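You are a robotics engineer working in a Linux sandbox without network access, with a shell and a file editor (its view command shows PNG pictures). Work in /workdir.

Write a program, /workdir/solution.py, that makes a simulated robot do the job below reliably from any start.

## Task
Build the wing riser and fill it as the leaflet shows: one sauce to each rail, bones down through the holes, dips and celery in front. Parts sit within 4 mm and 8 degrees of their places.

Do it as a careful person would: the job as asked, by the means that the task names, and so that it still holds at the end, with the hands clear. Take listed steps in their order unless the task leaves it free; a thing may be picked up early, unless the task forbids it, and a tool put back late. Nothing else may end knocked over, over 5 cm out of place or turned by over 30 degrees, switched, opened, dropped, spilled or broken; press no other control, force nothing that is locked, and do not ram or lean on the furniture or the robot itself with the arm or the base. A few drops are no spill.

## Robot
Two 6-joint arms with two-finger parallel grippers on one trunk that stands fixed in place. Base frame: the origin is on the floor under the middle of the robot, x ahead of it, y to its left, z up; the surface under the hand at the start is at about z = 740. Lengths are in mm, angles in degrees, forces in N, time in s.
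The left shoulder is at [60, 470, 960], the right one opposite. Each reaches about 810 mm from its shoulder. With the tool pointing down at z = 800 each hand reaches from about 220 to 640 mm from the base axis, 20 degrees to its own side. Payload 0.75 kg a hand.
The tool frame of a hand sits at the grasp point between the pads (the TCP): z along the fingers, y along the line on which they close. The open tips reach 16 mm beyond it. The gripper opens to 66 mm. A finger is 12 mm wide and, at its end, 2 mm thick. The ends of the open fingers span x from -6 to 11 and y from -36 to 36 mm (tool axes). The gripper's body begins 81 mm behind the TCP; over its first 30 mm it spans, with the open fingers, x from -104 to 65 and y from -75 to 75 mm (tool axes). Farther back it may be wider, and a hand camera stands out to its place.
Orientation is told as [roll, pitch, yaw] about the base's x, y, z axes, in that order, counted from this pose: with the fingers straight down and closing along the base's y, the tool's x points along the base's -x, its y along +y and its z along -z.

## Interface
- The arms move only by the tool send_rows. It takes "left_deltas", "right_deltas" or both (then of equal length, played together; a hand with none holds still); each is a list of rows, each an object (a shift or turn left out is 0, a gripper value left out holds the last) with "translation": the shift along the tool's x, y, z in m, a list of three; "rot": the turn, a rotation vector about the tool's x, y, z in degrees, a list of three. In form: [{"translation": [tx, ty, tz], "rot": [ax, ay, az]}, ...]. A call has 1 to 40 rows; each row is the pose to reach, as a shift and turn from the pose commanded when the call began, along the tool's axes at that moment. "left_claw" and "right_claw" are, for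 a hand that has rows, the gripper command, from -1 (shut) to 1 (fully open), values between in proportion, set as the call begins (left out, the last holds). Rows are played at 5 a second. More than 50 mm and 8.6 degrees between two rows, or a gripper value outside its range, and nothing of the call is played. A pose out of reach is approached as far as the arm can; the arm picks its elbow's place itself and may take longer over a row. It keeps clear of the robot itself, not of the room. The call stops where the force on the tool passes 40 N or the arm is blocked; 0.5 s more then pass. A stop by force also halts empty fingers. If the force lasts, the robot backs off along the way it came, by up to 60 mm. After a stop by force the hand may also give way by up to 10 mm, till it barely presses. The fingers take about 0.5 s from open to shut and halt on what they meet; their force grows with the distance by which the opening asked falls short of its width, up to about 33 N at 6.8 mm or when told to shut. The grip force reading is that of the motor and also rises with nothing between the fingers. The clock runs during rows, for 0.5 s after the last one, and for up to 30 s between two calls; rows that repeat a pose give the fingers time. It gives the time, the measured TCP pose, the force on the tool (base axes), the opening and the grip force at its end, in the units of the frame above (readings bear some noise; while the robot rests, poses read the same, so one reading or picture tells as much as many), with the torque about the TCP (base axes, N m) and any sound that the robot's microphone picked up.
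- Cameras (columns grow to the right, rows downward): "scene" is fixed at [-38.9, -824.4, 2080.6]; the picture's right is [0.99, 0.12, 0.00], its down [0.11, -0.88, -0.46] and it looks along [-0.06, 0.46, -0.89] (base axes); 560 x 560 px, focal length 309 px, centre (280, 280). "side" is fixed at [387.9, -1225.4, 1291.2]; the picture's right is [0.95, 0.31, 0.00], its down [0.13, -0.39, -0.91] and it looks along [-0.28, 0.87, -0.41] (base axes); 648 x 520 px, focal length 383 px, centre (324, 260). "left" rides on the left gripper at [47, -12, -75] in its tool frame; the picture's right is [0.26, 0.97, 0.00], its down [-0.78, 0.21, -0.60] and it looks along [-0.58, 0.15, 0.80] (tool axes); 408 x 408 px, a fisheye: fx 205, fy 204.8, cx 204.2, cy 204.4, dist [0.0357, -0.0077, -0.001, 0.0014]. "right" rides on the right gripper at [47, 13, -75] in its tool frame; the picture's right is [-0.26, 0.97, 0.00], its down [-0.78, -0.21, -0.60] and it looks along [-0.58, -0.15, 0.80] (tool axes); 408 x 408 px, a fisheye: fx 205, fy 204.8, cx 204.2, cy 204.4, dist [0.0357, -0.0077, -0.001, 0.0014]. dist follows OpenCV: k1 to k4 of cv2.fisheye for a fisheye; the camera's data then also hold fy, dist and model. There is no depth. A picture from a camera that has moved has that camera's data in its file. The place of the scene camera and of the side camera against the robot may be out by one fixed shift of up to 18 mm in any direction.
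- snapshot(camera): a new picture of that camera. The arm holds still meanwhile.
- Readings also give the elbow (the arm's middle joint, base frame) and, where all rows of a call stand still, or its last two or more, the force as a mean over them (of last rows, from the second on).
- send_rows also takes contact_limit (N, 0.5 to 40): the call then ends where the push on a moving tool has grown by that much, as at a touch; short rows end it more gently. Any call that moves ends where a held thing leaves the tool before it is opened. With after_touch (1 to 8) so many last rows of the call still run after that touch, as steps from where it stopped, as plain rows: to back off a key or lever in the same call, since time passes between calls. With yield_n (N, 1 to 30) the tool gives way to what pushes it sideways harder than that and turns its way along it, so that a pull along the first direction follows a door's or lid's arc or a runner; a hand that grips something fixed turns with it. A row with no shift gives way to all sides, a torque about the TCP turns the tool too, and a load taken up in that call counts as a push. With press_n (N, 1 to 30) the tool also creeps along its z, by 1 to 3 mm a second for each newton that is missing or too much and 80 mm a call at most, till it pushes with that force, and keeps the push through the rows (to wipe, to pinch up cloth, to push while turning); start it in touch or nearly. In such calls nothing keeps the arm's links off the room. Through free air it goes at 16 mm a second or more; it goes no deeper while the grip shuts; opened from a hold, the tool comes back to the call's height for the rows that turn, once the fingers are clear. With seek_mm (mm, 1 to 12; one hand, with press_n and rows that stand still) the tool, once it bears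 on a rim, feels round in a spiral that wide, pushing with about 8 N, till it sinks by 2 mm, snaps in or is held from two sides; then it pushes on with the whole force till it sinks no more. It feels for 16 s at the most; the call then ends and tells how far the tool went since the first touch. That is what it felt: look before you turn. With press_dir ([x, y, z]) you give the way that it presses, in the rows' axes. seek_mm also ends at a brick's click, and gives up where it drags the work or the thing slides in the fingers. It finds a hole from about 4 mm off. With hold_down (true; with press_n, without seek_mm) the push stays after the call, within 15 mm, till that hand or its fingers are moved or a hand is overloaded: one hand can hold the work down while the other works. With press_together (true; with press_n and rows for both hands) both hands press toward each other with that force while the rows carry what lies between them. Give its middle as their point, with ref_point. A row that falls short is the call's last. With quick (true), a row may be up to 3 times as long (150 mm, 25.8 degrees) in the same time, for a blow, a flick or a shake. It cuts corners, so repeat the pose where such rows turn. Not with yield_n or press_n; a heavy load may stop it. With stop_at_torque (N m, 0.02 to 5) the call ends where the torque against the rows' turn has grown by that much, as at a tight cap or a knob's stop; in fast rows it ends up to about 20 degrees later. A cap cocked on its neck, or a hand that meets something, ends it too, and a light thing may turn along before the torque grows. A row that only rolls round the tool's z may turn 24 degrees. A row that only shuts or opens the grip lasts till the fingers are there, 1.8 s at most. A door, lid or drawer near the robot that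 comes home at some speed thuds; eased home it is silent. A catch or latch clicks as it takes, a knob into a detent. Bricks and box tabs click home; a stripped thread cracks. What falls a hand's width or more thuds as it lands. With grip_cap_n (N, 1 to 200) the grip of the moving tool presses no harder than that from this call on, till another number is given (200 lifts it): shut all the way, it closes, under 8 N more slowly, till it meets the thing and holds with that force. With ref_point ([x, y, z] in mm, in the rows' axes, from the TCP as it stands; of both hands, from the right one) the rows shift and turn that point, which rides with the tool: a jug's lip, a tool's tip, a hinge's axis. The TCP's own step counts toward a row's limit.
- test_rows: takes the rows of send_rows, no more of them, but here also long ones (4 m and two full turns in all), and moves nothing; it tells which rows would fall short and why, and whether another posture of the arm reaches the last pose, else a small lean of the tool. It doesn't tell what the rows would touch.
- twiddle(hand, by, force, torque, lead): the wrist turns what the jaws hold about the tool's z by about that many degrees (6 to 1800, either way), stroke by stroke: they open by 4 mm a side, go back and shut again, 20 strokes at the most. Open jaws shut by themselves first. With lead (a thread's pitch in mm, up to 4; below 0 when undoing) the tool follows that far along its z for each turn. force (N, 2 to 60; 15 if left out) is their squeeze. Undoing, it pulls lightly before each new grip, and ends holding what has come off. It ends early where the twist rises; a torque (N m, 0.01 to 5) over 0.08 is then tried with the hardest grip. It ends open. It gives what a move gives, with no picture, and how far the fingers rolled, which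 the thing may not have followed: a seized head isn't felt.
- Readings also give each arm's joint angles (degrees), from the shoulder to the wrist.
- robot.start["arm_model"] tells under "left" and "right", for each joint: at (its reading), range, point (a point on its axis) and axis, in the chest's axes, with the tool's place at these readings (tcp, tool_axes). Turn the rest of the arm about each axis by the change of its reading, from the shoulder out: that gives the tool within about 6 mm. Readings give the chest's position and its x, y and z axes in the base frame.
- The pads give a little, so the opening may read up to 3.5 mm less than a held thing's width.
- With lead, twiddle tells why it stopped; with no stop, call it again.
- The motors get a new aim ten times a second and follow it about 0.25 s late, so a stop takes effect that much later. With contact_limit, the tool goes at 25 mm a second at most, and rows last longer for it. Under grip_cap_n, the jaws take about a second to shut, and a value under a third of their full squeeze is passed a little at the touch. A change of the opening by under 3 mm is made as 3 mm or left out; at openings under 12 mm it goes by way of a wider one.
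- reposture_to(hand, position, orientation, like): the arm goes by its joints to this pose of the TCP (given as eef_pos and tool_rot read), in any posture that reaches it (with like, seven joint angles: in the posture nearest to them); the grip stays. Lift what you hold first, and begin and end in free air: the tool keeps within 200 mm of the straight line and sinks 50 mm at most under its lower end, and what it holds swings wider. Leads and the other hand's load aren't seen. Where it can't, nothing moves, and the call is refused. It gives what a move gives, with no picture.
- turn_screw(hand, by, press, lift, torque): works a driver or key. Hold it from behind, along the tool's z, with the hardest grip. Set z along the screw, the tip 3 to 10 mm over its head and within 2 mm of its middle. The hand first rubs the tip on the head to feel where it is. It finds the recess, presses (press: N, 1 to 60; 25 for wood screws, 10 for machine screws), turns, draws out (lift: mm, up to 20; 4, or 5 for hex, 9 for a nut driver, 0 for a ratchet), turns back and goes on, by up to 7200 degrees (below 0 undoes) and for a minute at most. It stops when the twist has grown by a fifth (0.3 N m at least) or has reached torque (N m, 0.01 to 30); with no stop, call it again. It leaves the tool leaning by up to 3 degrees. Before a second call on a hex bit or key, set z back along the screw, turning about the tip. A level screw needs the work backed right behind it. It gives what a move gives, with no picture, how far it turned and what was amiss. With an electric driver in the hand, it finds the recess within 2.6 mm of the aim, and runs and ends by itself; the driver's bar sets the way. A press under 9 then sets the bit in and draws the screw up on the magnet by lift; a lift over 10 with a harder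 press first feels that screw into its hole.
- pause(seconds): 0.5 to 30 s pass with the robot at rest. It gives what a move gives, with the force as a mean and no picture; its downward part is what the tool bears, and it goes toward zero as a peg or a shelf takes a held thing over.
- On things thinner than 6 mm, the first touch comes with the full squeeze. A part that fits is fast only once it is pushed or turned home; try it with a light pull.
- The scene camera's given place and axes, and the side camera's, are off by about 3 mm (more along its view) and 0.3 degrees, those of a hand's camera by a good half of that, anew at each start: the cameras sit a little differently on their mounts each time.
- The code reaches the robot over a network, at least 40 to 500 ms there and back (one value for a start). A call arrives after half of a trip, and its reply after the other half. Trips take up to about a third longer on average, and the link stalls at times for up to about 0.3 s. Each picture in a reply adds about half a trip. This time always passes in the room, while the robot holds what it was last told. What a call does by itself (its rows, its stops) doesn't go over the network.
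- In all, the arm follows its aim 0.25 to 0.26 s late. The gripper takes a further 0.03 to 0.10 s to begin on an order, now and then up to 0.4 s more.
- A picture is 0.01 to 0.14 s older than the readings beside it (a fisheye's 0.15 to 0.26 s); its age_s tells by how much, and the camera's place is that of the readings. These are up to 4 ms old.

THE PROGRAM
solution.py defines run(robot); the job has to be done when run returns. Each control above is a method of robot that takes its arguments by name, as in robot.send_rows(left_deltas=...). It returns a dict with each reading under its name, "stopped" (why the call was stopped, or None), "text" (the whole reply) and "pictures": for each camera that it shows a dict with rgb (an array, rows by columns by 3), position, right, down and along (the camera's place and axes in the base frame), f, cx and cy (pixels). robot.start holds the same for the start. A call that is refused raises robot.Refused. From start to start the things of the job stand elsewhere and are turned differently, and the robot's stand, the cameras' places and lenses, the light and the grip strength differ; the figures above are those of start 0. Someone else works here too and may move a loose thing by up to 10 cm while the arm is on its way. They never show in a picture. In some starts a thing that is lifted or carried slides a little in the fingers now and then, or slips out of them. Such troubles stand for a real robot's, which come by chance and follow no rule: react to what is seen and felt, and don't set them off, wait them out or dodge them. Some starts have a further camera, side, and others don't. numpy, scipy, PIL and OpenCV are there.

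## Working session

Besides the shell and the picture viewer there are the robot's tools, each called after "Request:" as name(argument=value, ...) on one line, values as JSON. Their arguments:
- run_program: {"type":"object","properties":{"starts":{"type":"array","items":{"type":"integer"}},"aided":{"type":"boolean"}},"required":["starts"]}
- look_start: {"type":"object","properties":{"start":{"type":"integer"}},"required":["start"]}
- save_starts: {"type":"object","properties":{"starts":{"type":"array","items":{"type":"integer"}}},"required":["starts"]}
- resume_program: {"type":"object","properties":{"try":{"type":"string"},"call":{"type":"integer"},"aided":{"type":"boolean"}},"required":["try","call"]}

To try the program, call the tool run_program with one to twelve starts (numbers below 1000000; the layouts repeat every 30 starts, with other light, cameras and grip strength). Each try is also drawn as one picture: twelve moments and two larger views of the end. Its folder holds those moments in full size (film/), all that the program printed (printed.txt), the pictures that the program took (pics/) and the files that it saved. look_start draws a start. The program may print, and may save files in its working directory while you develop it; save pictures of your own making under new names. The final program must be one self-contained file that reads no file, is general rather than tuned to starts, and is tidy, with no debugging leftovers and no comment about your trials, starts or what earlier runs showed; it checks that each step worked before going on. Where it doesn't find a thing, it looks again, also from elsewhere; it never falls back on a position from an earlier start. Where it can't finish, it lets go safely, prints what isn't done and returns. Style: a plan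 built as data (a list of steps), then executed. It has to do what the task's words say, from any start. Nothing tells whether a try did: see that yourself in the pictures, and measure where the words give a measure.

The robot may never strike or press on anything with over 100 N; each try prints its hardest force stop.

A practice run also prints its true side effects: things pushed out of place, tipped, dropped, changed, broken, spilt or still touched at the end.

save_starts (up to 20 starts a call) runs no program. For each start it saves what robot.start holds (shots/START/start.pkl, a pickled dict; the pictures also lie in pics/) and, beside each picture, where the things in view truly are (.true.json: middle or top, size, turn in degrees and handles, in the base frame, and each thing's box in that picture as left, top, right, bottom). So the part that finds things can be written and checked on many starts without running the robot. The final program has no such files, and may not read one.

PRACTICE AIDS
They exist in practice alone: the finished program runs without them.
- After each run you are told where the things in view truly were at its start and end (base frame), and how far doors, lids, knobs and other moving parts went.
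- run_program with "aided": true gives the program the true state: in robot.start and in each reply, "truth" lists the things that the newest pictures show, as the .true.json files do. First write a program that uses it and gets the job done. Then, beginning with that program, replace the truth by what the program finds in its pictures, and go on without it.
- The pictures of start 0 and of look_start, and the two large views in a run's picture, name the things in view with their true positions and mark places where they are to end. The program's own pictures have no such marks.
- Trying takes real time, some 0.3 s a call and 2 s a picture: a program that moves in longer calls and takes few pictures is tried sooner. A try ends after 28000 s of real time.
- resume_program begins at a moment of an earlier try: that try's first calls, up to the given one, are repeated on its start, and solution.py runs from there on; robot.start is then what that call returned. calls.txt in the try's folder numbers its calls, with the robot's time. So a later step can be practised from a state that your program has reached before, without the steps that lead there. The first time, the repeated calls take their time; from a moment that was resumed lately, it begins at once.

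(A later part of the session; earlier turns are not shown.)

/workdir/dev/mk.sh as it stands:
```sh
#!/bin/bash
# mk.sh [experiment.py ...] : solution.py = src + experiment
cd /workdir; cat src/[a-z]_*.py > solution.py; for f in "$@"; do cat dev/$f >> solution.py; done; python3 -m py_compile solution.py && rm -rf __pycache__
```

View /tmp/v1.png

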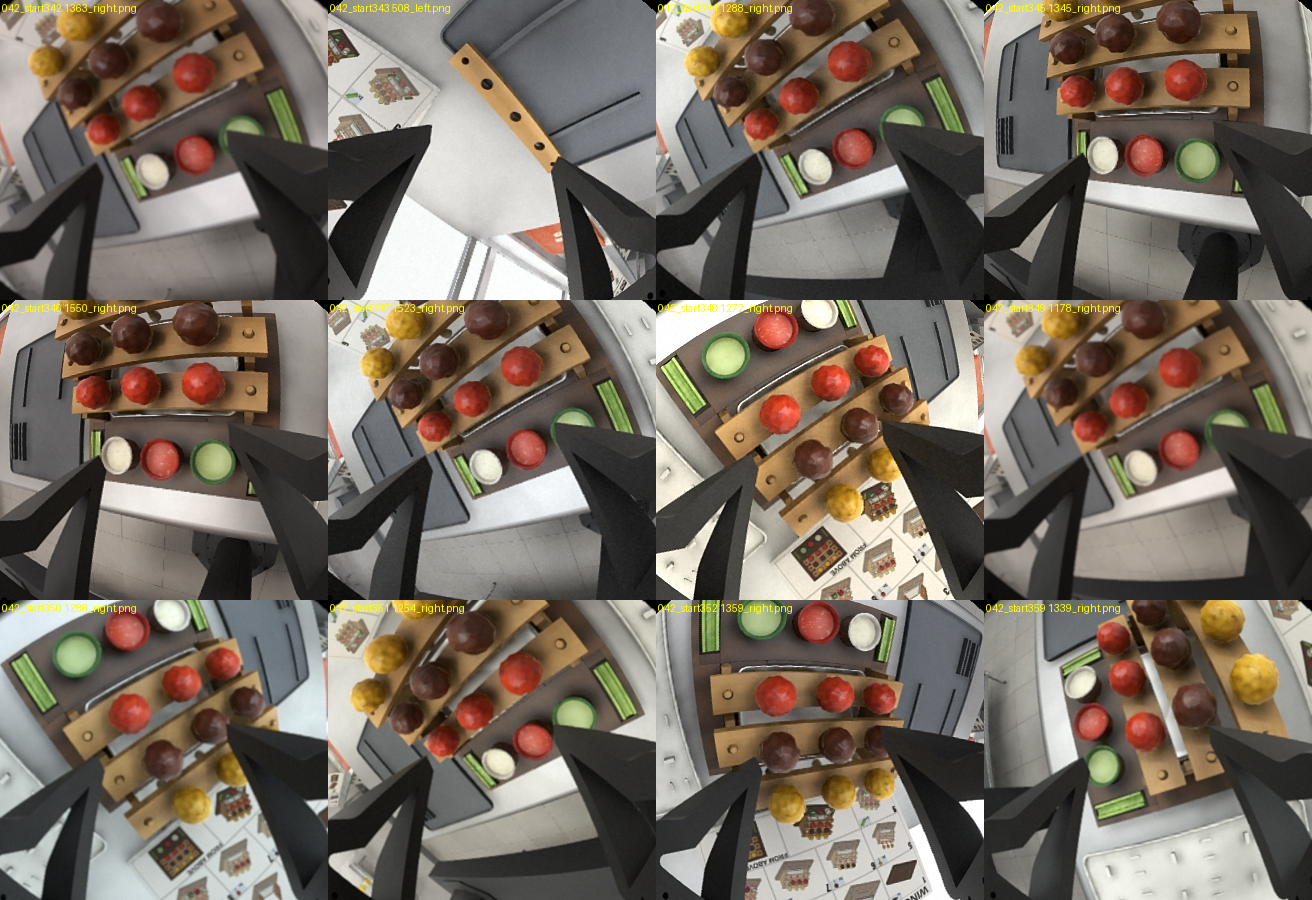

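View /tmp/v.png

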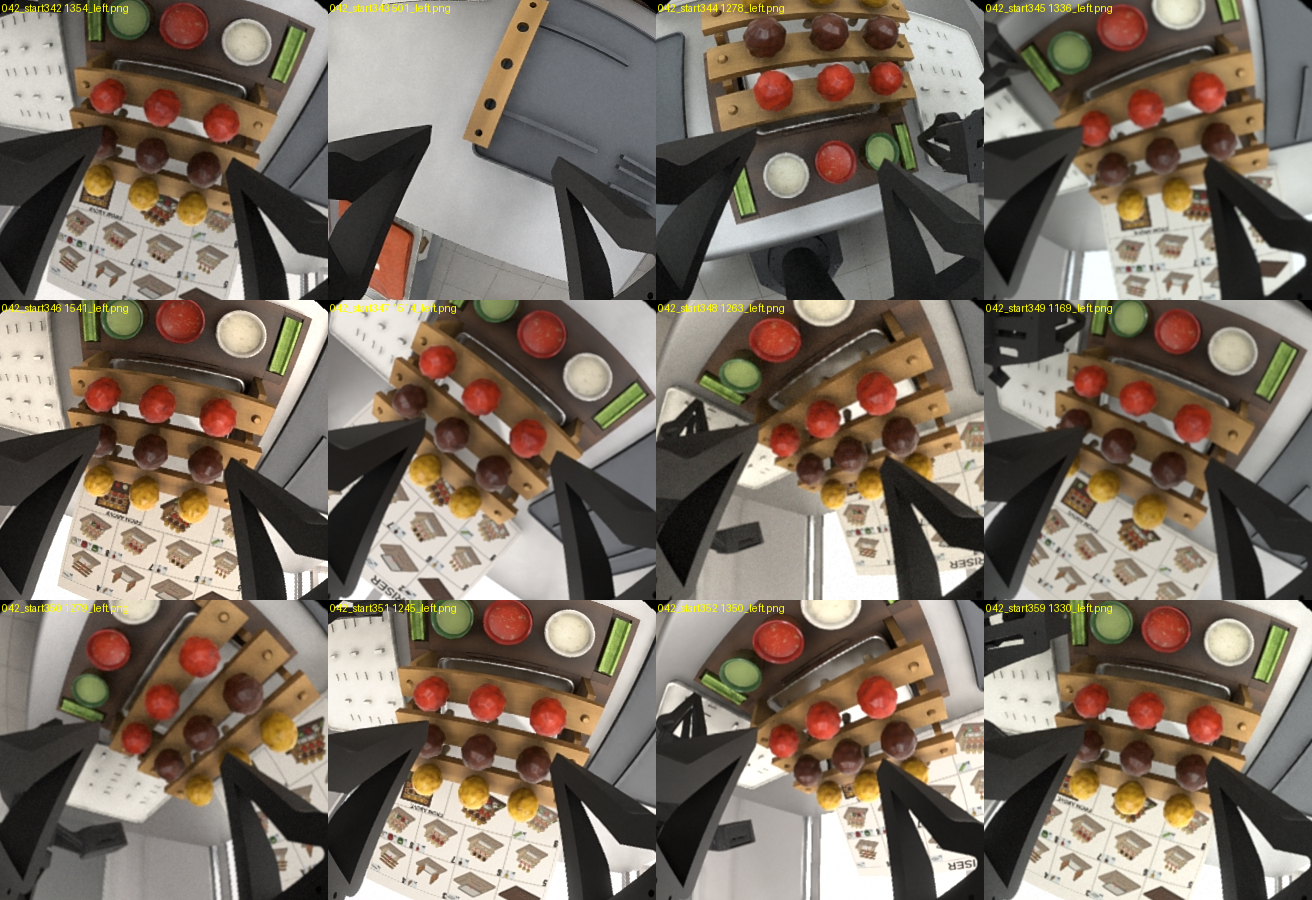

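```bash
cd /workdir && sed -n 1,140p src/f_planner.py
```

```text
# ---------------------------------------------------------------- reach and clearance

BACK_OFF = 45.0
REST = np.array([0, -5, 95, 0, 70, 0.0])
MEETING_PLACES = np.array([(x, y, z) for x in (380, 440, 490) for y in (0, -70, 70) for z in (930, 1000)], float)
# Nearer than this, a part that slips may miss the counter.
OVER_COUNTER = 440.0


def pressure(value, easy, limit, slack=0.0):
    """0 up to the easy value, rising to 1 at the limit, infinite beyond it and its slack."""
    share = (value - easy) / (limit - easy)
    return np.where(share <= 1 + slack, np.maximum(share, 0) ** 2, np.inf)


def strain(world, hand, tools, slack=0.0):
    """How hard the arm finds these tool poses; it is least exact when nearly stretched."""
    true = solve(hand, inverse(world.stand(hand)) @ tools)
    q = true - world.errors[hand][OFFSET]
    least = np.minimum(q, true)
    return 6 * pressure(least[..., 2], 42, 25, slack) + sum(pressure(*bound, slack) for bound in [
        (q[..., 1], 60, 68.5), (q[..., 2], 140, 160), (least[..., 4], 28, 10), (q[..., 4], 105, 120),
        (np.abs(q[..., 3]), 120, 165), (np.abs(q[..., 5]), 140, 165)])


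class Scene:
    """What a hand has to keep clear of: bodies, the counter, and the leaflet behind them."""

    def __init__(self, bodies, back=np.inf, floor=TABLE):
        self.bodies = [(shape, inverse(where), apply(where, shape.middle)) for shape, where in bodies]
        self.back, self.floor = back, floor

    def clearance(self, points, enough=20.0):
        least = min(enough, points[:, 2].min() - self.floor, (self.back + 0.2 * (points[:, 2] - TABLE) - points[:, 0]).min())
        low, high = points.min(0), points.max(0)
        for shape, back, middle in self.bodies:
            if np.linalg.norm(middle - np.clip(middle, low, high)) < shape.radius + least:
                local = apply(back, points)
                room = max(least, 0)
                near = local[((local > shape.low - room) & (local < shape.high + room)).all(1)]
                if len(near):
                    least = min(least, shape.distance(near).min())
        return least

    def crowding(self, tools, opening, slack):
        """The cost of having the hand at all of these poses; its body needs more room than its fingers."""
        points = hand_points(opening)
        body = points[:, 2] < -35
        fingers = pressure(self.clearance(np.vstack([apply(tool, points[~body]) for tool in tools]), 5), 5, 0.5, 3 * slack)
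        if np.isinf(fingers):
            return np.inf
        return fingers + 2 * pressure(self.clearance(np.vstack([apply(tool, points[body]) for tool in tools]), 14), 14, 4, slack)


def backed(tool, by=BACK_OFF):
    return tool @ pose(-Z * by)


class Site:
    """The ways for a hand to hold a part at one pose, and to rise from there with it.

    Reach is judged for all ways at once, clearance only for those that come into question.
    A grip that the hand has already is given some slack; one like those that have missed costs more.
    """

    def __init__(self, world, hand, thing, where, rise, scene, tilts=(), held=False):
        self.hand, self.rise, self.slack = hand, rise, 0.2 * held
        self.grips = [held_grip(thing)] if held else KINDS[thing.kind].grips
        leaning = [(shifted(turned(turn, tilt, thing.shape.middle), Z * share * KINDS[thing.kind].drop / 2), share)
                   for turn in symmetries(thing.kind) for tilt in (0 * Z, *tilts)
                   for share in [np.abs(tilt).max() / np.max([1, *np.ravel(tilts)])]]
        self.turns, extra = map(np.array, zip(*leaning))
        self.tools = where @ self.turns[:, None] @ np.array([grip.pose for grip in self.grips])
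        self.costs = np.maximum.reduce([strain(world, hand, tools, self.slack) for tools in
                                        (self.tools, pose(Z * rise) @ self.tools, backed(self.tools))]) + 2 * extra[:, None]
        self.costs[(self.tools[..., 2, :3] @ BODY_OUTLINE.T).min(-1) + self.tools[..., 2, 3] < scene.floor + 4] = np.inf
        for missed in thing.misses:
            self.costs += 3 * np.exp(-np.square((self.tools - where @ missed)[..., :3, 2:] * [4, 0.04]).sum((-2, -1)))
        self.checked = np.zeros(self.costs.shape, bool)
        self.scene, self.own = scene, Scene([(thing.shape, np.eye(4))], floor=-np.inf)

    def settle(self, g):
        """Check the most promising way for grip g; tells whether it had been checked already."""
        turn = self.costs[:, g].argmin()
        if self.checked[turn, g]:
            return True
        self.checked[turn, g] = True
        tool, grip = self.tools[turn, g], self.grips[g]
        opening, steps = grip.opening, (0, BACK_OFF / 2, BACK_OFF)
        if not self.slack and self.own.clearance(
                np.vstack([apply(backed(grip.pose, by), hand_points(opening)) for by in steps]), 5) < 0.5:
            self.costs[:, g] = np.inf
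        else:
            self.costs[turn, g] += (
                self.scene.crowding([backed(tool, by) for by in steps] + [shifted(tool, Z * self.rise)], opening, self.slack)
                + pressure(self.scene.clearance(apply(tool, hand_points(grip.width)), 3), 3, 0.5, 4 * self.slack))
        return False

    def cost(self, g):
        while np.isfinite(self.costs[:, g].min()) and not self.settle(g):
            pass
        return self.costs[:, g].min() + self.grips[g].cost

    def turn(self, g):
        """The turn of the part, of those that leave it the same, that suits grip g best."""
        return self.turns[self.costs[:, g].argmin()]

    def grip(self, g):
        return self.grips[g]._replace(pose=self.turn(g) @ self.grips[g].pose)

    def totals(self):
        return self.costs.min(0) + [grip.cost / 2 for grip in self.grips]


class Hold(Site):
    """The one way in which a hand has a part already."""

    def __init__(self, thing):
        self.hand, self.grips, self.turns = thing.parent, [held_grip(thing)], np.eye(4)[None]
        self.costs, self.checked = np.zeros((1, 1)), np.ones((1, 1), bool)


class Midair(Site):
    """All the ways in which a hand could have a part, wherever it is."""

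    def __init__(self, hand, thing):
        self.hand, self.grips = hand, KINDS[thing.kind].grips
        self.costs, self.checked = np.zeros((1, len(self.grips))), np.ones((1, len(self.grips)), bool)


def choose_grip(*sites):
    """The cost and the index of the best grip that serves all these sites."""
    while True:
        totals = sum(site.totals() for site in sites)
        g = totals.argmin()
        if np.isinf(totals[g]) or all(site.settle(g) for site in sites):
            return totals[g], g


# ---------------------------------------------------------------- passing a part from hand to hand
```

```bash
cd /workdir && sed -n 1,135p src/h_cell.py; grep -n "def \|^[A-Z_]* *=" src/g_rig.py; sed -n '/^# The hand in tool/,$p' src/b_shapes.py
```

```text
# ---------------------------------------------------------------- moving and looking

SHOVED = (1, 1, 4, 6, 6, 1)
END_FOR_END = pose(turn=Z * 180)


def merit(fit, handicap=0.0):
    return fit.seen * (fit.edges - 0.3 - handicap) * fit.inside / (1 + (fit.misfit > MISFIT))


def denies(fit):
    return fit.seen > 25 and fit.edges < 0.4 and fit.inside < 0.5


class Cell(Rig):
    """Moves the hands clear of everything, and looks at things."""

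    def __init__(self, robot):
        super().__init__(robot)
        self.back, self.floor, self.fixtures = 660.0, TABLE, []

    def scene(self, hand):
        bodies = self.world.bodies(hand, [self.world.held(hand)]) + self.fixtures + [(PLATFORM_SHAPE, pose())]
        return Scene(bodies, self.back, self.floor)

    def scene_about(self, thing):
        """All but the hands and this part.

        While the part lies as it was found, the trays keep their place against it, and where it seems sunk in its
        support, that gives way.  For a part that no grip has suited, only its support counts, not the trays' rims.
        """
        where = self.world.where(thing)
        drift = np.zeros(3) if thing.found is None else (where - thing.found)[:3, 3]
        trays = [(shape, shifted(at, drift * (np.linalg.norm(drift) < 9))) for shape, at in self.fixtures]
        lowest = apply(where, thing.shape.cloud)[:, 2].min()
        under = [at[2, 3] + TRAY - TABLE for shape, at in trays
                 if shape.radius > 100 and np.all(np.abs(apply(inverse(at), where[:3, 3])[:2]) < shape.high[:2])]
        sunk = max(max(under, default=TABLE) - lowest, 0)
        bodies = [(other.shape, self.world.where(other)) for other in self.world.things if other is not thing]
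        bodies += [(BERTH_SHAPE, self.world.where(other))
                   for other in self.world.things if other.kind == "lollipop" and other.step]
        if thing.hemmed_in:
            return Scene(bodies, self.back, max(under, default=TABLE) - sunk - 1)
        return Scene(bodies + [(shape, shifted(at, -Z * sunk)) for shape, at in trays], self.back, TABLE - sunk)

    def readings_for(self, hand, tool):
        q = self.world.readings_for(hand, tool)
        if np.isnan(q).any():
            raise Trouble(f"the {hand} hand can't reach {np.round(tool[:3, 3])}")
        return q

    def try_travel(self, hand, goal, tries=12):
        """Go to a tool pose or to joint readings, if there is a clear route that the robot can take."""
        goal = self.readings_for(hand, goal) if goal.ndim == 2 else goal
        for route in itertools.islice(clear_routes(self.world, hand, goal, self.scene(hand)), tries):
            if self.can_follow(hand, route):
                self.follow(hand, route, pace=28 if self.world.held(hand) else 42)
                return True
        return False

    def travel(self, hand, goal):
        """Go there; an empty hand that is in the way makes room."""
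        other = OTHER[hand]
        if not (self.try_travel(hand, goal)
                or not self.world.held(other) and self.try_travel(other, REST) and self.try_travel(hand, goal)):
            raise Trouble(f"no clear way for the {hand} hand")

    def rest(self, hand):
        if np.abs(self.world.joints[hand] - REST).max() > 6:
            self.travel(hand, REST)

    def come_clear(self, hand):
        """Leave whatever the hand is near: upward with its load, or else backward with wider fingers."""
        world, tool, load = self.world, self.world.tool(hand), self.world.held(hand)
        points = apply(world.where(load), load.shape.cloud) if load else apply(tool, hand_points(world.widths[hand]))
        if self.scene(hand).clearance(points, 15) < 15:
            if not load:
                self.set_fingers(hand, min(world.widths[hand] + 10, OPEN))
            self.withdraw(hand, shifted(tool, Z * (KINDS[load.kind].entry + 10)) if load else backed(tool))

    def withdraw(self, hand, tool):
        """Go straight to a pose away from the work; where the arm can't, go as far straight up, or raise it by its shoulder."""
        world, now = self.world, self.world.tool(hand)
        distance = np.linalg.norm((tool - now)[:3, 3])
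        for goal in (tool, shifted(now, Z * distance)):
            q = world.readings_for(hand, goal)
            if np.isfinite(q).all() and self.can_follow(hand, [q - self.lag(hand, q, np.sign(q - world.joints[hand]))]):
                return self.glide(hand, goal, free=False)
        self.follow(hand, [world.joints[hand] - [0, distance / 10, 0, 0, 0, 0]], pace=12, free=False)

    def glide(self, hand, *tools, pace=16.0, free=True):
        """Go in straight lines through these tool poses."""
        line = [self.world.tool(hand)]
        for tool in tools:
            start, count = line[-1], int(np.linalg.norm(tool[:3, 3] - line[-1][:3, 3]) / 16) + 1
            line += [blend(start, tool, (k + 1) / count) for k in range(count)]
        self.follow(hand, [self.readings_for(hand, tool) for tool in line[1:]], pace, free)

    def settle(self, hand, tool, within, tries=4, up_and_down=2.0):
        """Correct the hand till it is near enough to the pose."""
        for _ in range(tries):
            now = self.world.tool(hand)
            off = now[:3, 3] - tool[:3, 3]
            if (np.hypot(*off[:2]) < within and abs(off[2]) < up_and_down
                    and np.abs(twist_of(inverse(tool) @ now)[:3]).max() < 0.4 + within / 2):
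                return
            self.glide(hand, tool, pace=24)

    def look(self, hand, *wanted, picture=None):
        """Match what is near the camera to a picture; gives those of the wanted things that fit."""
        world, picture = self.world, picture or self.picture(hand)
        back = inverse(world.camera(hand))
        ranges = {thing: apply(back @ world.where(thing), thing.shape.middle) for thing in world.things}
        near = [thing for thing, at in ranges.items()
                if thing not in wanted and at[2] > 0 and not (thing.step and thing.kind == "pan")
                and np.linalg.norm(at) < 200 + 1.5 * thing.shape.radius]
        near.sort(key=lambda thing: np.linalg.norm(ranges[thing]) / thing.shape.radius)
        seen = []
        for thing in near[:1] + list(wanted) + near[1:6]:
            if thing.kind == "side" and thing.parent is None:
                self.check_ends(hand, picture, thing)
            fit, good = world.observe(hand, picture, thing)
            if good or (thing in wanted or fit.misfit > MISFIT) and self.catch_up(hand, picture, thing):
                seen.append(thing)
        return [thing for thing in wanted if thing in seen]

    def check_ends(self, hand, picture, side):
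        """From afar a side looks much alike either way round; turn its pose if this picture clearly suits that better."""
        world = self.world
        same = world.compare(hand, picture, side, shaken_by(side, 3))[0]
        with world.trial():
            side.local = where = side.local @ END_FOR_END
            other = world.compare(hand, picture, side, shaken_by(side, 3))[0]
        if other.edges > 0.8 and merit(other) > 1.3 * merit(same) + 10:
            world.put(side, None, where @ small_pose(other.twist), shaken_by(side, 2))
3:COMMAND_LOW = np.array([-174, -100, 15, -174, 4, -174.0])
4:COMMAND_HIGH = np.array([174, 69.5, 170, 174, 125, 174.0])
5:SERVO_SAG = np.array([1.2, 0.5, 0.55, 0.4])
6:SERVO_FRICTION = np.array([0.22, 0.75, 0.45, 0.2, 0.15, 0.3])
7:MOST_BIAS = np.array([0.7, 1.4, 1.7, 1.0, 1.0, 1.2])
8:LEVERS = np.array([12, 12, 8, 3.5, 3.5, 1])
11:TOUCH = 6.5
18:def read_tool(reply, hand):
23:def read_camera(data):
28:def subdivide(hand, start, goals, pace):
46:    def __init__(self, robot):
57:    def note(self, reply):
67:    def lag(self, hand, q, way):
72:    def anchor(self, hand):
85:    def deltas(self, hand, commands):
96:    def can_follow(self, hand, goals):
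100:    def send(self, hand, commands, **options):
114:    def follow(self, hand, goals, pace=40.0, free=True):
132:    def play(self, hand, commands, pace):
136:    def learn(self, hand, gain):
146:    def touches(self, hand):
149:    def run_in(self, hand, goal, onward):
156:    def creep(self, hand, goal):
165:    def feel_down(self, hand):
172:    def set_fingers(self, hand, opening, squeeze=UNCAPPED):
183:    def picture(self, hand):
# The hand in tool axes: sections of a finger (z, then x from and to, then y outward from the pad), and its boxes.
FINGER = np.array([(17, 0, 8, 0, 2.5), (0, -6, 11, 1, 8.5), (-33, -16, 18.5, 5, 21), (-41, -19, 25, 6, 27),
                   (-53, -22, 26, 6, 27), (-81, -17, 19, 6, 27)])
HAND_BOXES = [((-27, -76, -102), (27, 76, -68)), ((25, -26, -98), (68, 26, -74)),
              ((-106, -23, -110), (-25, 23, -80)), ((-116, -23, -143), (-25, 23, -112)), ((-38, -38, -235), (38, 38, -102))]
OPEN = 66.0


def finger_section(z):
    return [np.interp(-z, -FINGER[:, 0], column) for column in FINGER[:, 1:].T]


def box_surface(low, high, step):
    lines = [np.linspace(a, b, int(np.ceil((b - a) / step)) + 1) for a, b in zip(low, high)]
    points = np.stack(np.meshgrid(*lines), -1).reshape(-1, 3)
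    return points[((points == low) | (points == high)).any(1)]


def finger_surface(depths, step):
    return np.vstack([box_surface((x0, y0, z), (x1, y1, z), step) for z in depths for x0, x1, y0, y1 in [finger_section(z)]])


FINGER_POINTS = np.vstack([finger_surface(np.arange(17, -20, -4), 5), finger_surface(np.arange(-25, -70, -8), 11)])
BODY_OUTLINE = np.vstack([box_surface(*box, 60) for box in HAND_BOXES])
BODY_POINTS = np.vstack([box_surface(*box, step) for box, step in zip(HAND_BOXES, (11, 12, 12, 16, 19))])


def hand_points(opening):
    finger = FINGER_POINTS + Y * opening / 2
    return np.vstack([finger, finger * [1, -1, 1], BODY_POINTS])


@functools.lru_cache(None)
def hand_shape(opening):
    s = Shape()
    for box in HAND_BOXES:
        s.solid(*box)
    for side, (near, far) in itertools.product((-1, 1), [(17, 5), (5, -10), (-10, -25), (-25, -38), (-38, -68)]):
        x0, x1, y0, y1 = finger_section((near + 2 * far) / 3)
        s.solid((x0, side * (y0 + opening / 2), far), (x1, side * (y1 + opening / 2), near))
    return s.done()


def forearm_shape():
    s = Shape()
    s.solid((-50, -50, -FOREARM), (50, 50, 0), DRUM)
    s.done().cloud = box_surface((-32, -32, -FOREARM), (32, 32, 0), 32)
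    return s


def platform_shape():
    """What the arms stand on."""
    s = Shape()
    s.solid((-240, -600, 770), (172, 600, 835))
    for y in (-470, 470):
        s.solid((-10, y - 70, 835), (130, y + 70, 990), DRUM)
    return s.done()


def berth_shape():
    """What a hand keeps clear of around meat that stands in its hole, since a light touch tips it."""
    s = Shape()
    s.solid([-MEAT_RADIUS - 3] * 3, [MEAT_RADIUS + 3] * 3, BALL)
    return s.done()


FOREARM_SHAPE, PLATFORM_SHAPE, BERTH_SHAPE = forearm_shape(), platform_shape(), berth_shape()

# The trays and the rests on them, from the counter under the middle rail and under the middle piece of meat.
FIXTURES = {
    "rail": [(tray_shape(bearers=True), pose((-74, 0, 0)))],
    "lollipop": [(tray_shape(bearers=False), pose((-21, -52, 0)))]
    + [(rests_shape(), pose((x, y, TRAY - TABLE))) for x in (-100, 0, 100) for y in (-60, 0, 60)],
}
```

```bash
cd /workdir && sed -n 96,185p src/g_rig.py; sed -n '/^def tray_shape/,/^def rests/p' src/b_shapes.py; sed -n '/^def rail_shape/,/^def /p' src/b_shapes.py; sed -n '/def forget/,/^    def [a-eg-z]/p;/def find_again/,/^    def [a-eg-z]/p' src/j_finder.py; grep -n "hemmed_in" src/*; sed -n '/^# The board.s frame/,/^def /p' src/b_shapes.py
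```

```text
    def can_follow(self, hand, goals):
        rows = subdivide(hand, self.command[hand], np.clip(goals, COMMAND_LOW, COMMAND_HIGH), 42)
        return "short" not in self.robot.test_rows(**self.deltas(hand, rows[::-(len(rows) // 40 + 1)][::-1]))["text"]

    def send(self, hand, commands, **options):
        for first in range(0, len(commands), ROWS_A_CALL):
            rows = commands[first:first + ROWS_A_CALL]
            try:
                self.note(self.robot.send_rows(**self.deltas(hand, rows), **options))
            except self.robot.Refused as refusal:
                raise Trouble(f"the {hand} arm refuses: {refusal}")
            self.command[hand] = rows[-1]
            stopped = self.reply["stopped"]
            if stopped or "short" in self.reply["text"]:
                self.anchor(hand)
                if stopped or np.abs(self.world.joints[hand] - rows[-1]) @ LEVERS > 50:
                    raise Trouble(f"the {hand} arm was stopped: {stopped or 'it fell short'}")

    def follow(self, hand, goals, pace=40.0, free=True):
        """Go through these joint readings; moves through free air also teach the lag."""
        start = last = self.world.joints[hand]
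        way, lag, commands = self.way[hand], start - self.command[hand], []
        for goal in goals:
            turning = np.abs(goal - last) * LEVERS > 0.25
            new_way = np.where(turning, np.sign(goal - last), way)
            usual = self.lag(hand, goal, new_way)
            onward = (new_way == way) & (np.abs(goal - last) < 1)
            lag = np.where(turning, np.where(onward, (lag + usual) / 2, usual), lag)
            if np.abs(new_way - way).max() > 0 and np.abs(goal - last) @ LEVERS > 25:
                commands.append(last + (goal - last) * 0.02 - self.lag(hand, last, new_way))
            commands.append(goal - lag)
            way, last = new_way, goal
        self.play(hand, commands, pace)
        self.way[hand] = way
        self.learn(hand, 0.25 * free * (np.abs(last - start) > 0.15))

    def play(self, hand, commands, pace):
        rows = subdivide(hand, self.command[hand], np.clip(commands, COMMAND_LOW, COMMAND_HIGH), pace)
        self.send(hand, rows + rows[-1:])

    def learn(self, hand, gain):
        """Take in how far the joints have missed in free air, as far as that shows at the tool."""
        q, way = self.world.joints[hand], self.way[hand]
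        tool, axes, points = forward(hand, q)
        slope = np.c_[4 * axes, np.cross(axes, tool[:3, 3] - points) * RAD]
        miss = np.linalg.solve(slope @ slope.T + np.eye(6) / 2,
                               slope @ slope.T @ (q - self.command[hand] - self.lag(hand, q, way)))
        self.bias[hand][(way > 0).astype(int), np.arange(6)] += gain * np.clip(miss, -1, 1) * (not self.touches(hand))
        self.bias[hand] = np.clip(self.bias[hand], -MOST_BIAS, MOST_BIAS)

    def touches(self, hand):
        return self.reply[hand + "_ft_force"][2] > TOUCH

    def run_in(self, hand, goal, onward):
        """Go back and come to these joint readings, with each joint turning the way that it will go on from there."""
        way = self.way[hand] = np.where(np.abs(onward) * LEVERS > 1, np.sign(onward), np.where(self.way[hand] < 0, -1, 1))
        back = goal - onward - 0.25 * way
        self.play(hand, [back - self.lag(hand, back, -way)] * 2 + [q - self.lag(hand, q, way) for q in (back, goal)], 8)
        self.learn(hand, 0.7)

    def creep(self, hand, goal):
        """A short move; a joint with no way to go is held in the middle of its friction, where it doesn't drift."""
        q = self.world.joints[hand]
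        way = np.sign(goal - q) * (np.abs(goal - q) * LEVERS > 0.7)
        lag = self.lag(hand, goal, way)
        lag += 0.6 * (way * self.way[hand] > 0) * (q - self.command[hand] - lag)
        self.way[hand] = way
        self.play(hand, [goal - lag], 4)

    def feel_down(self, hand):
        """Let a part that bears on the rim of its place feel its way in."""
        down = -forward(hand, self.command[hand])[0][2, :3]
        self.note(self.robot.send_rows(**self.deltas(hand, [self.command[hand]] * 2),
                                       press_n=6, press_dir=down.tolist(), seek_mm=6))
        self.anchor(hand)

    def set_fingers(self, hand, opening, squeeze=UNCAPPED):
        claw = float(np.clip(2 * opening / OPEN - 1, -1, 1))
        self.send(hand, [self.command[hand]] * 2, **{hand + "_claw": claw}, grip_cap_n=squeeze)
        for _ in range(4):
            before = self.world.widths[hand]
            if abs(before - opening) < 1.5 and squeeze == UNCAPPED:
                break
            self.send(hand, [self.command[hand]] * 2)
            if abs(self.world.widths[hand] - before) < 0.4:
                break

    def picture(self, hand):
        data = self.robot.snapshot(camera=hand)["pictures"][hand]
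        return Picture(data, self.greys[hand], self.world.mount(hand), self.world.widths[hand])
def tray_shape(bearers):
    s = Shape()
    s.solid((-165, -140, 0), (165, 140, TRAY - TABLE))
    for k in (-1, 1):
        s.solid((k * 160, -140, 0), (k * 165, 140, 12))
        s.solid((-165, k * 135, 0), (165, k * 140, 12))
        if bearers:
            s.solid((-4, k * 64, 0), (152, k * 72, 12))
    return s.done()


def rests_shape():
def rail_shape():
    s = Shape(heart=RAIL_THICKNESS)
    s.prism(rectangle(18, 113), X, Y, 0, RAIL_THICKNESS, "wood")
    for k in (-1, 0, 1):
        s.round_hole(np.array([0, k * HOLE_PITCH, RAIL_THICKNESS]), 7.7, 16)
    for k in (-1, 1):
        s.round_hole(np.array([0, k * GROOVE_Y, RAIL_THICKNESS]), 4.75, 12)
    for k in (-1, 1):
        s.solid((k * 7.7, -113, 0), (k * 18, 113, RAIL_THICKNESS))
        s.solid((-18, k * 7.7, 0), (18, k * (HOLE_PITCH - 7.7), RAIL_THICKNESS))
        s.solid((-18, k * (HOLE_PITCH + 7.7), 0), (18, k * 113, RAIL_THICKNESS))
    return s.done()


def pan_shape():
    def forget(self, thing, *hunches):
        """Count a part as missing, with poses at which it is worth looking for it first."""
        thing.hunches = [self.world.where(thing), *hunches]
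        thing.parent, thing.step, thing.found, thing.views = None, None, None, 0
        self.world.things.remove(thing)
        self.missing.append(thing)

    def look_over(self, hand, spots, swings, astray):
    def find_again(self, thing):
        """Search about the place from which a part has gone, then the whole counter."""
        world, spot = self.world, np.r_[thing.hunches[0][:2, 3], TRAY + 10]
        hands = self.free_hands(spot)
        for other in world.things:
            if np.linalg.norm(world.where(other)[:3, 3] - spot) < 200:
                other.views = 1
        for hand, swings in zip(hands * 2, [(0, -50, 50, 25), (-25, 80, -80, 0)]):
            self.look_over(hand, [spot + 40 * heading(90 * k + swings[0]) for k in range(4)], swings, astray=True)
            if not self.missing:
                return
        self.find_parts(hands, astray=True)
src/d_world.py:33:        self.misses, self.hunches, self.hemmed_in = [], [], False
src/h_cell.py:42:        if thing.hemmed_in:
src/k_job.py:160:        thing.hemmed_in = True
# The board's frame lies in the middle of its top, with x to its back.  The other frames lie
# under the middle of the part, but a lollipop's is in its meat, with the bone along -z.
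BOARD_THICKNESS = 20.0
RISER_X, GROOVE_Y, GROOVE_DEPTH = 40.0, 98.0, 12.0
FRONT_X, POCKET_PITCH, POCKET_DEPTH, CELERY_Y = -78.0, 62.0, 4.0, 115.0
STEP_RUN, STEP_TOPS, PEG_HEIGHT = 46.0, (61.6, 81.6, 101.6), 15.4
RAIL_THICKNESS, HOLE_PITCH = 10.0, 58.0
PAN_HEIGHT, RIB_HEIGHT = 16.0, 4.5
MEAT_RADIUS, MEAT_SEAT, BONE_END = 17.3, 20.7, 64.3
CUP_HEIGHT = 31.8
TRAY = TABLE + 4


def board_shape():
```

```bash
cd /workdir && dev/mk.sh dbg.py && grep -n "def \|states" dev/dbg.py | head -40
```

```text
4:    def __init__(s,r): s.r=r; s.calls=0; s.truth={}; s.Refused=r.Refused; s.start=r.start; s.pics=0
5:    def __getattr__(s,n):
7:        def g(**k):
18:def observe(self,hand,picture,thing,*a,**k):
25:def picture(self,hand):
30:def record(self,hand,d):
35:def dump():
37:    pickle.dump(DUMP,open('dump.pkl','wb')); pickle.dump(STATES,open('states.pkl','wb'))
39:def tlist(t): return t['things'] if isinstance(t,dict) else t
40:def vs_truth(W,thing):
47:def log(*a):
51:def snap(job,tag):
53:    STATES.append(dict(tag=tag,call=ROBOT.calls,mounts=W.mounts,joints=dict(W.joints),errors={h:e.copy() for h,e in W.errors.items()},cov=W.covariance.astype(np.float64).copy(),widths=dict(W.widths),back=job.back,states=[t.states for t in W.things],extra=[(t.views,t.grip and tuple(t.grip),t.origin) for t in W.things],greys=job.greys,missing=[(t.kind,t.colour,t.states,t.hunches,t.origin) for t in job.missing],fixtures=[at for _,at in job.fixtures],misses=[t.misses for t in W.things],found=[t.found for t in W.things],
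55:def at(job): return 'c%d p%d t%.0f'%(ROBOT.calls,len(DUMP),job.reply['time'])
56:def wrap_method(cls,name,before=None,after=None):
58:    def g(self,*a,**k):
65:def lean(W,thing,grip): return angle((W.where(thing)@grip.pose)[:3,2],-Z)
71:def put(s,h,t,p,turn):
73:def state(s,tag):
80:def true_tilt(s,thing):
97:def compare(self,hand,picture,thing,extra=0.0):
105:def run(robot):
```

Request:
run_program(starts=[343])

```text
start 343: the program ran to its end; ended at 431 s after 324 calls; force stops 0; side effects: wings side on the floor; picture: runs/043_start343/film.png
truly, at the start (base frame, mm): wing riser board middle [518.0, -22.0, 752.0], turned -88.0 degrees; drip pan middle [465.0, 268.0, 752.0], turned -90.0 degrees; stepped side middle [469.0, 427.0, 802.0], turned -90.0 degrees; stepped side middle [469.0, 383.0, 802.0], turned -90.0 degrees; wing rail middle [570.0, 315.0, 757.0], turned -90.0 degrees; buffalo chicken lollipop middle [540.0, -275.0, 760.0], turned -88.0 degrees; buffalo chicken lollipop middle [642.0, -332.0, 760.0], turned -88.0 degrees; buffalo chicken lollipop middle [438.0, -218.0, 760.0], turned -88.0 degrees; wing rail middle [626.0, 315.0, 757.0], turned -90.0 degrees; barbecue chicken lollipop middle [638.0, -212.0, 760.0], turned -88.0 degrees; barbecue chicken lollipop middle [440.0, -278.0, 760.0], turned -88.0 degrees; barbecue chicken lollipop middle [542.0, -335.0, 760.0], turned -88.0 degrees; wing rail middle [682.0, 315.0, 757.0], turned -90.0 degrees; lemon chicken lollipop middle [442.0, -337.0, 760.0], turned -88.0 degrees; lemon chicken lollipop middle [538.0, -215.0, 760.0], turned -88.0 degrees; lemon chicken lollipop middle [640.0, -272.0, 760.0], turned -88.0 degrees
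truly, at the end (base frame, mm): wing riser board middle [518.0, -22.0, 752.0], turned -88.0 degrees; drip pan middle [559.0, -21.0, 768.0], turned 92.0 degrees; stepped side middle [469.0, 427.0, 802.0], turned -90.0 degrees; stepped side middle [203.0, -159.0, 41.0], turned -43.0 degrees; wing rail middle [570.0, 315.0, 757.0], turned -90.0 degrees; buffalo chicken lollipop middle [535.0, -307.0, 760.0], turned -88.0 degrees; buffalo chicken lollipop middle [637.0, -363.0, 760.0], turned -87.0 degrees; buffalo chicken lollipop middle [433.0, -258.0, 758.0], turned -66.0 degrees; wing rail middle [626.0, 315.0, 757.0], turned -90.0 degrees; barbecue chicken lollipop middle [632.0, -243.0, 760.0], turned -88.0 degrees; barbecue chicken lollipop middle [435.0, -312.0, 760.0], turned -88.0 degrees; barbecue chicken lollipop middle [537.0, -367.0, 760.0], turned -88.0 degrees; wing rail middle [682.0, 315.0, 757.0], turned -90.0 degrees; lemon chicken lollipop middle [437.0, -371.0, 760.0], turned -88.0 degrees; lemon chicken lollipop middle [532.0, -247.0, 760.0], turned -88.0 degrees; lemon chicken lollipop middle [635.0, -303.0, 760.0], turned -88.0 degrees
Trying again: the right arm was stopped: stopped in row 18 (right hand): the held thing left the tool; the commanded pose is now the measured one.
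Trying again: no hand can bring the side to its place.
Trying again: no hand can bring the side to its place.
Trying again: no hand can bring the side to its place.
Trying again: no hand can bring the side to its place.
Trying again: no hand can bring the side to its place.
Trying again: no hand can bring the side to its place.
Stopped: no hand can bring the side to its place.
Not done: side, side, rail, rail, rail, yellow lollipop, yellow lollipop, yellow lollipop, brown lollipop, brown lollipop, brown lollipop, red lollipop, red lollipop, red lollipop, pale cup, red cup, green cup, celery, celery.
c324 p90 t431 cpu100 ['1:the right arm was stopped: stopped in row 18 (right hand): the held th', '1:no hand can bring the side to its place', '1:no hand can bring the side to its place', '1:no hand can bring the side to its place', '1:no hand can bring the side to its place', '1:no hand can bring the side to its place', '1:no hand can bring the side to its place']
```

```bash
cd /workdir && cut -c1-200 runs/043_start343/log.txt | sed -n 1,40p; sed -n '/passing a part from hand/,$p' src/f_planner.py
```

```text
  #0 c49 p13 t57 searched 10s  missing 13
  #1 c66 p18 t82 searched 5s  missing []
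  trays {'rail': [0.1, 625.1, 317.3], 'lollipop': [1.7, 565.4, -272.2]}
  c75 p18 t100 pinched at [ 533.6 -462.7  761.7] off [-0.5  1.8 -0.7] w3.9 F[2.8, 1.0, 4.7]
    c77 p19 t105 let go at w3.9 [ 530.2 -491.6  761. ] F[6.2, 2.6, -0.7]
  #2 c96 p24 t123 searched 12s  missing []
#3 c98 p24 t138 cpu33 STEP 0 pan None
  c98 p24 t138 pick l cost 1.3 lean 30 at [62.5 -7.7 21.4] w3.0
    c108 p27 t149 took w2.4 f32.8 local [ 0.  -0.1  0.   0.3  0.   0.6]
  #4 c111 p28 t151 put l cost 0.3 tilt 0
    c122 p32 t176 over w off [-0.6  1.9 10.8] rot [-0.3 -0.4  0.3] w2.4 F[-1.  1. -0.]
    c125 p34 t180 over w off [-0.3  0.8  8.5] rot [-0.1 -0.4  0.2] w2.4 F[ 1. -0.  0.]
    c128 p36 t182 DOWN w off [ 0.7 -0.7 -0.2] rot [ 0.5 -0.1  0.1] w2.4 F[-0.  1.  2.]
    c135 p38 t191 free off [ 0.6 -1.2 -0.9] rot [ 0.7 -0.3 -0.1] w19.4 F[ 6. -5. -1.]
#5 c135 p38 t191 cpu42 STEP 1 side None
  c135 p38 t191 pick l cost 2.9 lean 24 at [38.4  0.  87.1] w9.0
    c146 p41 t204 took w8.1 f33.1 local [-0.   0.  -0.  -0.5  0.   0.3]
  #6 c149 p42 t206 over cost 2.9 at [-15.7   0.   63.5]
    c162 p46 t223 took w8.1 f32.9 local [-0.  -0.1 -0.   0.1  0.   0.3]
    c162 p46 t223 let go at w8.0 [439.4  30.5 926. ] F[-1.1, 1.2, 1.6]
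  #7 c169 p48 t232 put r cost 0.6 tilt 0
  STOP 171 stopped in row 18 (right hand): the held thing left the tool; the commanded pose is now the measured one
  TEXT 172 reposture_to heard: thud
  #8 c172 p48 t237 TROUBLE the right arm was stopped: stopped in row 18 (right hand): the held thing left the tool; the commanded pose is now the measured one
    c180 p49 t247 caught up red lollipop
  #9 c189 p52 t255 searched 3s [] missing ['side']
  #10 c204 p56 t275 searched 4s [] missing ['side']
  #11 c221 p61 t297 searched 9s [] missing ['side']
  #12 c238 p66 t323 searched 8s [('side', [0.0, -0.0, 0.0, 469.0, 430.0, 744.0])] missing []
#13 c240 p66 t334 cpu75 STEP 1 side None
  #14 c240 p66 t334 TROUBLE no hand can bring the side to its place
  #15 c252 p70 t344 searched 2s [('side', [1.0, -0.0, 1.0, 469.0, 430.0, 744.0])] missing []
#16 c254 p70 t349 cpu79 STEP 1 side None
  #17 c254 p70 t349 TROUBLE no hand can bring the side to its place
  #18 c266 p74 t361 searched 2s [('side', [1.0, -0.0, 1.0, 470.0, 430.0, 744.0])] missing []
#19 c268 p74 t366 cpu83 STEP 1 side None
  #20 c268 p74 t366 TROUBLE no hand can bring the side to its place
  #21 c280 p78 t377 searched 2s [('side', [1.0, -0.0, 1.0, 469.0, 430.0, 744.0])] missing []
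#22 c282 p78 t382 cpu88 STEP 1 side None
  #23 c282 p78 t382 TROUBLE no hand can bring the side to its place
# ---------------------------------------------------------------- passing a part from hand to hand

def meeting(world, thing, tools, scene):
    """The cost and the part's pose at which both hands, given in the part's frame, meet most easily."""
    left, right = tools["left"], tools["right"]
    across, middle = unit(right[:3, 2] - left[:3, 2]), (left[:3, 3] + right[:3, 3]) / 2
    level = frame(across, [0.3, 0.5, 0.8])[:3, [0, 2, 1]].T * [[1], [1], [-1]]
    turns = [rot(Z * yaw) @ rot(Y * pitch) @ level for yaw in (0, -20, 20) for pitch in range(0, 360, 15)]
    poses = np.array([pose(place - turn @ middle, turn) for place in MEETING_PLACES for turn in turns])
    costs = sum(np.maximum(strain(world, hand, poses @ tool), strain(world, hand, poses @ backed(tool)))
                + 0.2 * (poses @ tool)[:, 2, 2] for hand, tool in tools.items()) + (poses[:, 2, 3] - TABLE) / 1000
    costs += np.maximum(OVER_COUNTER - poses[:, 0] @ np.r_[thing.shape.middle, 1], 0) / 120
    for k in np.argsort(costs)[:20]:
        points = [apply(poses[k] @ t, hand_points(OPEN)) for tool in tools.values() for t in (tool, backed(tool))]
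        if np.isfinite(costs[k]) and scene.clearance(np.vstack(points + [apply(poses[k], thing.shape.cloud)]), 25) >= 25:
            return costs[k], poses[k]
    return np.inf, None


def mutual_crowding(first, first_open, second, second_open):
    """The cost of two hands coming to and leaving their grips on the same part."""
    between = inverse(first) @ second
    points = np.vstack([apply(backed(between, by), hand_points(second_open)) for by in (0, 15, 30)]
                       + [apply(pose(Z * by) @ between, hand_points(second_open)) for by in (15, 30)])
    return float(pressure(hand_shape(round(first_open)).distance(points).min(), 14, 5))


def bodies_meet(between):
    """A quick look at which of these poses of one hand, in the other's frame, bring their bodies too near."""
    points = BODY_OUTLINE @ between[:, :3, :3].transpose(0, 2, 1) + between[:, None, :3, 3]
    return np.any([((points > np.array(low) - 4) & (points < np.array(high) + 4)).all(2).any(1) for low, high in HAND_BOXES], 0)


def choose_handover(world, thing, source, target, scene):
    """The cost, the index of the giver's grip, the taker's grip, and where the part changes hands."""
    turns = symmetries(thing.kind)[::3 if KINDS[thing.kind].turns > 2 else 1]
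    giving, taking = (np.array([grip.pose for grip in site.grips]) for site in (source, target))
    taking = turns[:, None] @ taking
    facing = np.einsum("gi,khi->gkh", giving[:, :3, 2], taking[..., :3, 2])
    apart = np.linalg.norm(giving[:, None, None, :3, 3] - taking[..., :3, 3], axis=-1)
    own = [site.totals() + [grip.cost / 2 for grip in site.grips] for site in (source, target)]
    pairs = 0.5 * pressure(facing, -0.7, 0.2) + 2 * pressure(apart, 55, 0)
    hopes = own[0][:, None, None] + own[1] + pairs
    best = np.inf, 0, None, None
    for batch in np.array_split(np.argsort(hopes.ravel())[:min(np.isfinite(hopes).sum(), 40000)], 200):
        batch = np.array(np.unravel_index(batch, hopes.shape))
        for g, k, h in batch.T[~bodies_meet(np.linalg.inv(giving[batch[0]]) @ taking[batch[1], batch[2]])]:
            if hopes[g, k, h] > best[0] - 0.4:
                return best
            cost = pairs[g, k, h] + source.cost(g)
            cost += target.cost(h) if cost < best[0] else np.inf
            if cost < best[0]:
                cost += mutual_crowding(giving[g], source.grips[g].opening, taking[k, h], target.grips[h].opening)
            if cost < best[0]:
                extra, where = meeting(world, thing, {source.hand: giving[g], target.hand: taking[k, h]}, scene)
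                if cost + max(extra, 0) < best[0]:
                    best = cost + max(extra, 0), g, target.grips[h]._replace(pose=taking[k, h]), where
    return best


# ---------------------------------------------------------------- routes

# What a degree of tilt counts as, in lacking clearance: a cup would spill, the pan may swing in the fingers.
CARRIED_LEVEL = {"cup": np.inf, "pan": 0.04}


def in_steps(route, step):
    line = [route[0]]
    for q in route[1:]:
        line += list(np.linspace(line[-1], q, int(np.abs(q - line[-1]) @ LEVERS / step) + 2)[1:])
    return line


def is_smooth(route):
    """Whether joint readings that were worked out one by one make a route within the joints' ranges."""
    route = np.array(route)
    return np.all((route[1:] > COMMAND_LOW) & (route[1:] < COMMAND_HIGH)) and np.abs(np.diff(route, axis=0)).max() < 45


def excursions(load, tools):
    """How far a load swings out at each of these tool poses: toward the counter's edge, and high up."""
    ahead, _, up = np.array([apply(tool @ load.local, load.shape.middle) for tool in tools]).T
    return np.maximum(min(ahead[0], ahead[-1], OVER_COUNTER + 30) - ahead, 0), np.maximum(up - max(up[0], up[-1]) - 130, 0)


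def over_counter(world, hand, route):
    """The route, pushed forward and down where it would swing the load out, as far as the arm allows."""
    line = in_steps(route, 70)
    tools = [world.tool(hand, q) for q in line]
    pushes = [X * near - Z * high for near, high in zip(*excursions(world.held(hand), tools))]
    for share in (1, 0.6, 0.3) if np.abs(pushes).max() > 12 else ():
        pushed = [world.readings_for(hand, shifted(tool, share * push)) if push.any() else q
                  for q, tool, push in zip(line, tools, pushes)]
        if is_smooth(pushed):
            return pushed
    return route


def route_clearance(world, hand, route, scene):
    """By how much a route through these joint readings lacks the clearance that it should have, or swings its load out."""
    load, points, line, lack = world.held(hand), hand_points(world.widths[hand]), in_steps(route, 30), 0.0
    tools = [world.tool(hand, q) for q in line]
    if load:
        points = np.vstack([points, apply(load.local, load.shape.cloud)])
        near, high = excursions(load, tools)
        lack = np.clip(near.max() / 20 + high.max() / 60 - 0.75, 0, 7)
    if load and load.kind in CARRIED_LEVEL:
        tilts = [angle((tool @ load.local)[:3, 2], Z) for tool in tools]
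        if max(tilts) > max(tilts[0], tilts[-1]) + 10:
            lack = max(lack, CARRIED_LEVEL[load.kind] * max(tilts))

    def room(k):
        return scene.clearance(np.vstack([apply(tools[k], points), apply(world.forearm(hand, line[k]), FOREARM_SHAPE.cloud)]), 20)

    wanted = np.minimum.reduce([np.full(len(line), 20.0)] + [
        room(k) - 2 + 0.12 * np.array([np.linalg.norm(tool[:3, 3] - tools[k][:3, 3]) for tool in tools]) for k in (0, -1)])
    for k in range(1, len(line) - 1):
        if lack > 12:
            break
        lack = max(lack, wanted[k] - room(k))
    return lack


def joint_routes(start, goal):
    up = np.array([0, -1.0, 0, 0, 0, 0])
    yield [start, goal]
    for a, b in [(4, 4), (0, 8), (8, 0), (8, 8), (14, 14), (4, 22), (22, 4), (22, 22), (32, 32)]:
        yield [start, start + a * up, goal + b * up, goal]
    for a in (0, 8, 20):
        yield [start, start + a * up, np.r_[goal[:3], start[3:]] + a * up, goal + a * up, goal]
        yield [start, start + a * up, np.r_[start[:3], goal[3:]] + a * up, goal + a * up, goal]
        yield [start, start + a * up, *[np.r_[q[0], REST[1:3], q[3:]] for q in (start, goal)], goal + a * up, goal]
    for aside in np.random.default_rng(0).standard_normal((60, 2, 6)) * [12, 10, 12, 8, 8, 8] + [-6, -14, 6, 0, 0, 0]:
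        yield [start, *np.clip([start, goal] + aside, COMMAND_LOW + 5, COMMAND_HIGH - 5), goal]


def level_routes(world, hand, start, goal):
    """Routes along which the tool turns about the vertical, either way round, and otherwise as little as it can."""
    first, last = [backed(world.tool(hand, q), HAND) for q in (start, goal)]
    yaw = wrap(bearing(last[:3, 1]) - bearing(first[:3, 1]))
    for turn, rise, inward in itertools.product((yaw, yaw - 360 * np.sign(yaw)), (15, 40, 70, 110, 150), (0, 70, 140)):
        end = turned(last, -Z * turn, last[:3, 3])
        middle = [shifted(blend(first, end, share), Z * rise - X * inward * np.sin(share * np.pi))
                  for share in np.linspace(0, 1, 13)]
        wrists = [turned(wrist, Z * turn * k / 12, wrist[:3, 3]) for k, wrist in enumerate(middle)]
        route = [start] + [world.readings_for(hand, backed(wrist, -HAND)) for wrist in wrists] + [goal]
        if is_smooth(route):
            yield route


def clear_routes(world, hand, goal, scene):
    """Routes to these joint readings that are clear, and then those that are nearly so."""
    load, start, nearly = world.held(hand), world.joints[hand], []
    level = level_routes(world, hand, start, goal) if load and load.kind in CARRIED_LEVEL else ()
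    for route in itertools.chain(level, joint_routes(start, goal)):
        route = over_counter(world, hand, route) if load else route
        lack = route_clearance(world, hand, route, scene)
        if lack <= 0:
            yield route[1:]
        elif lack < 8:
            nearly.append((lack, route[1:]))
    yield from (route for _, route in sorted(nearly, key=lambda entry: entry[0]))
```

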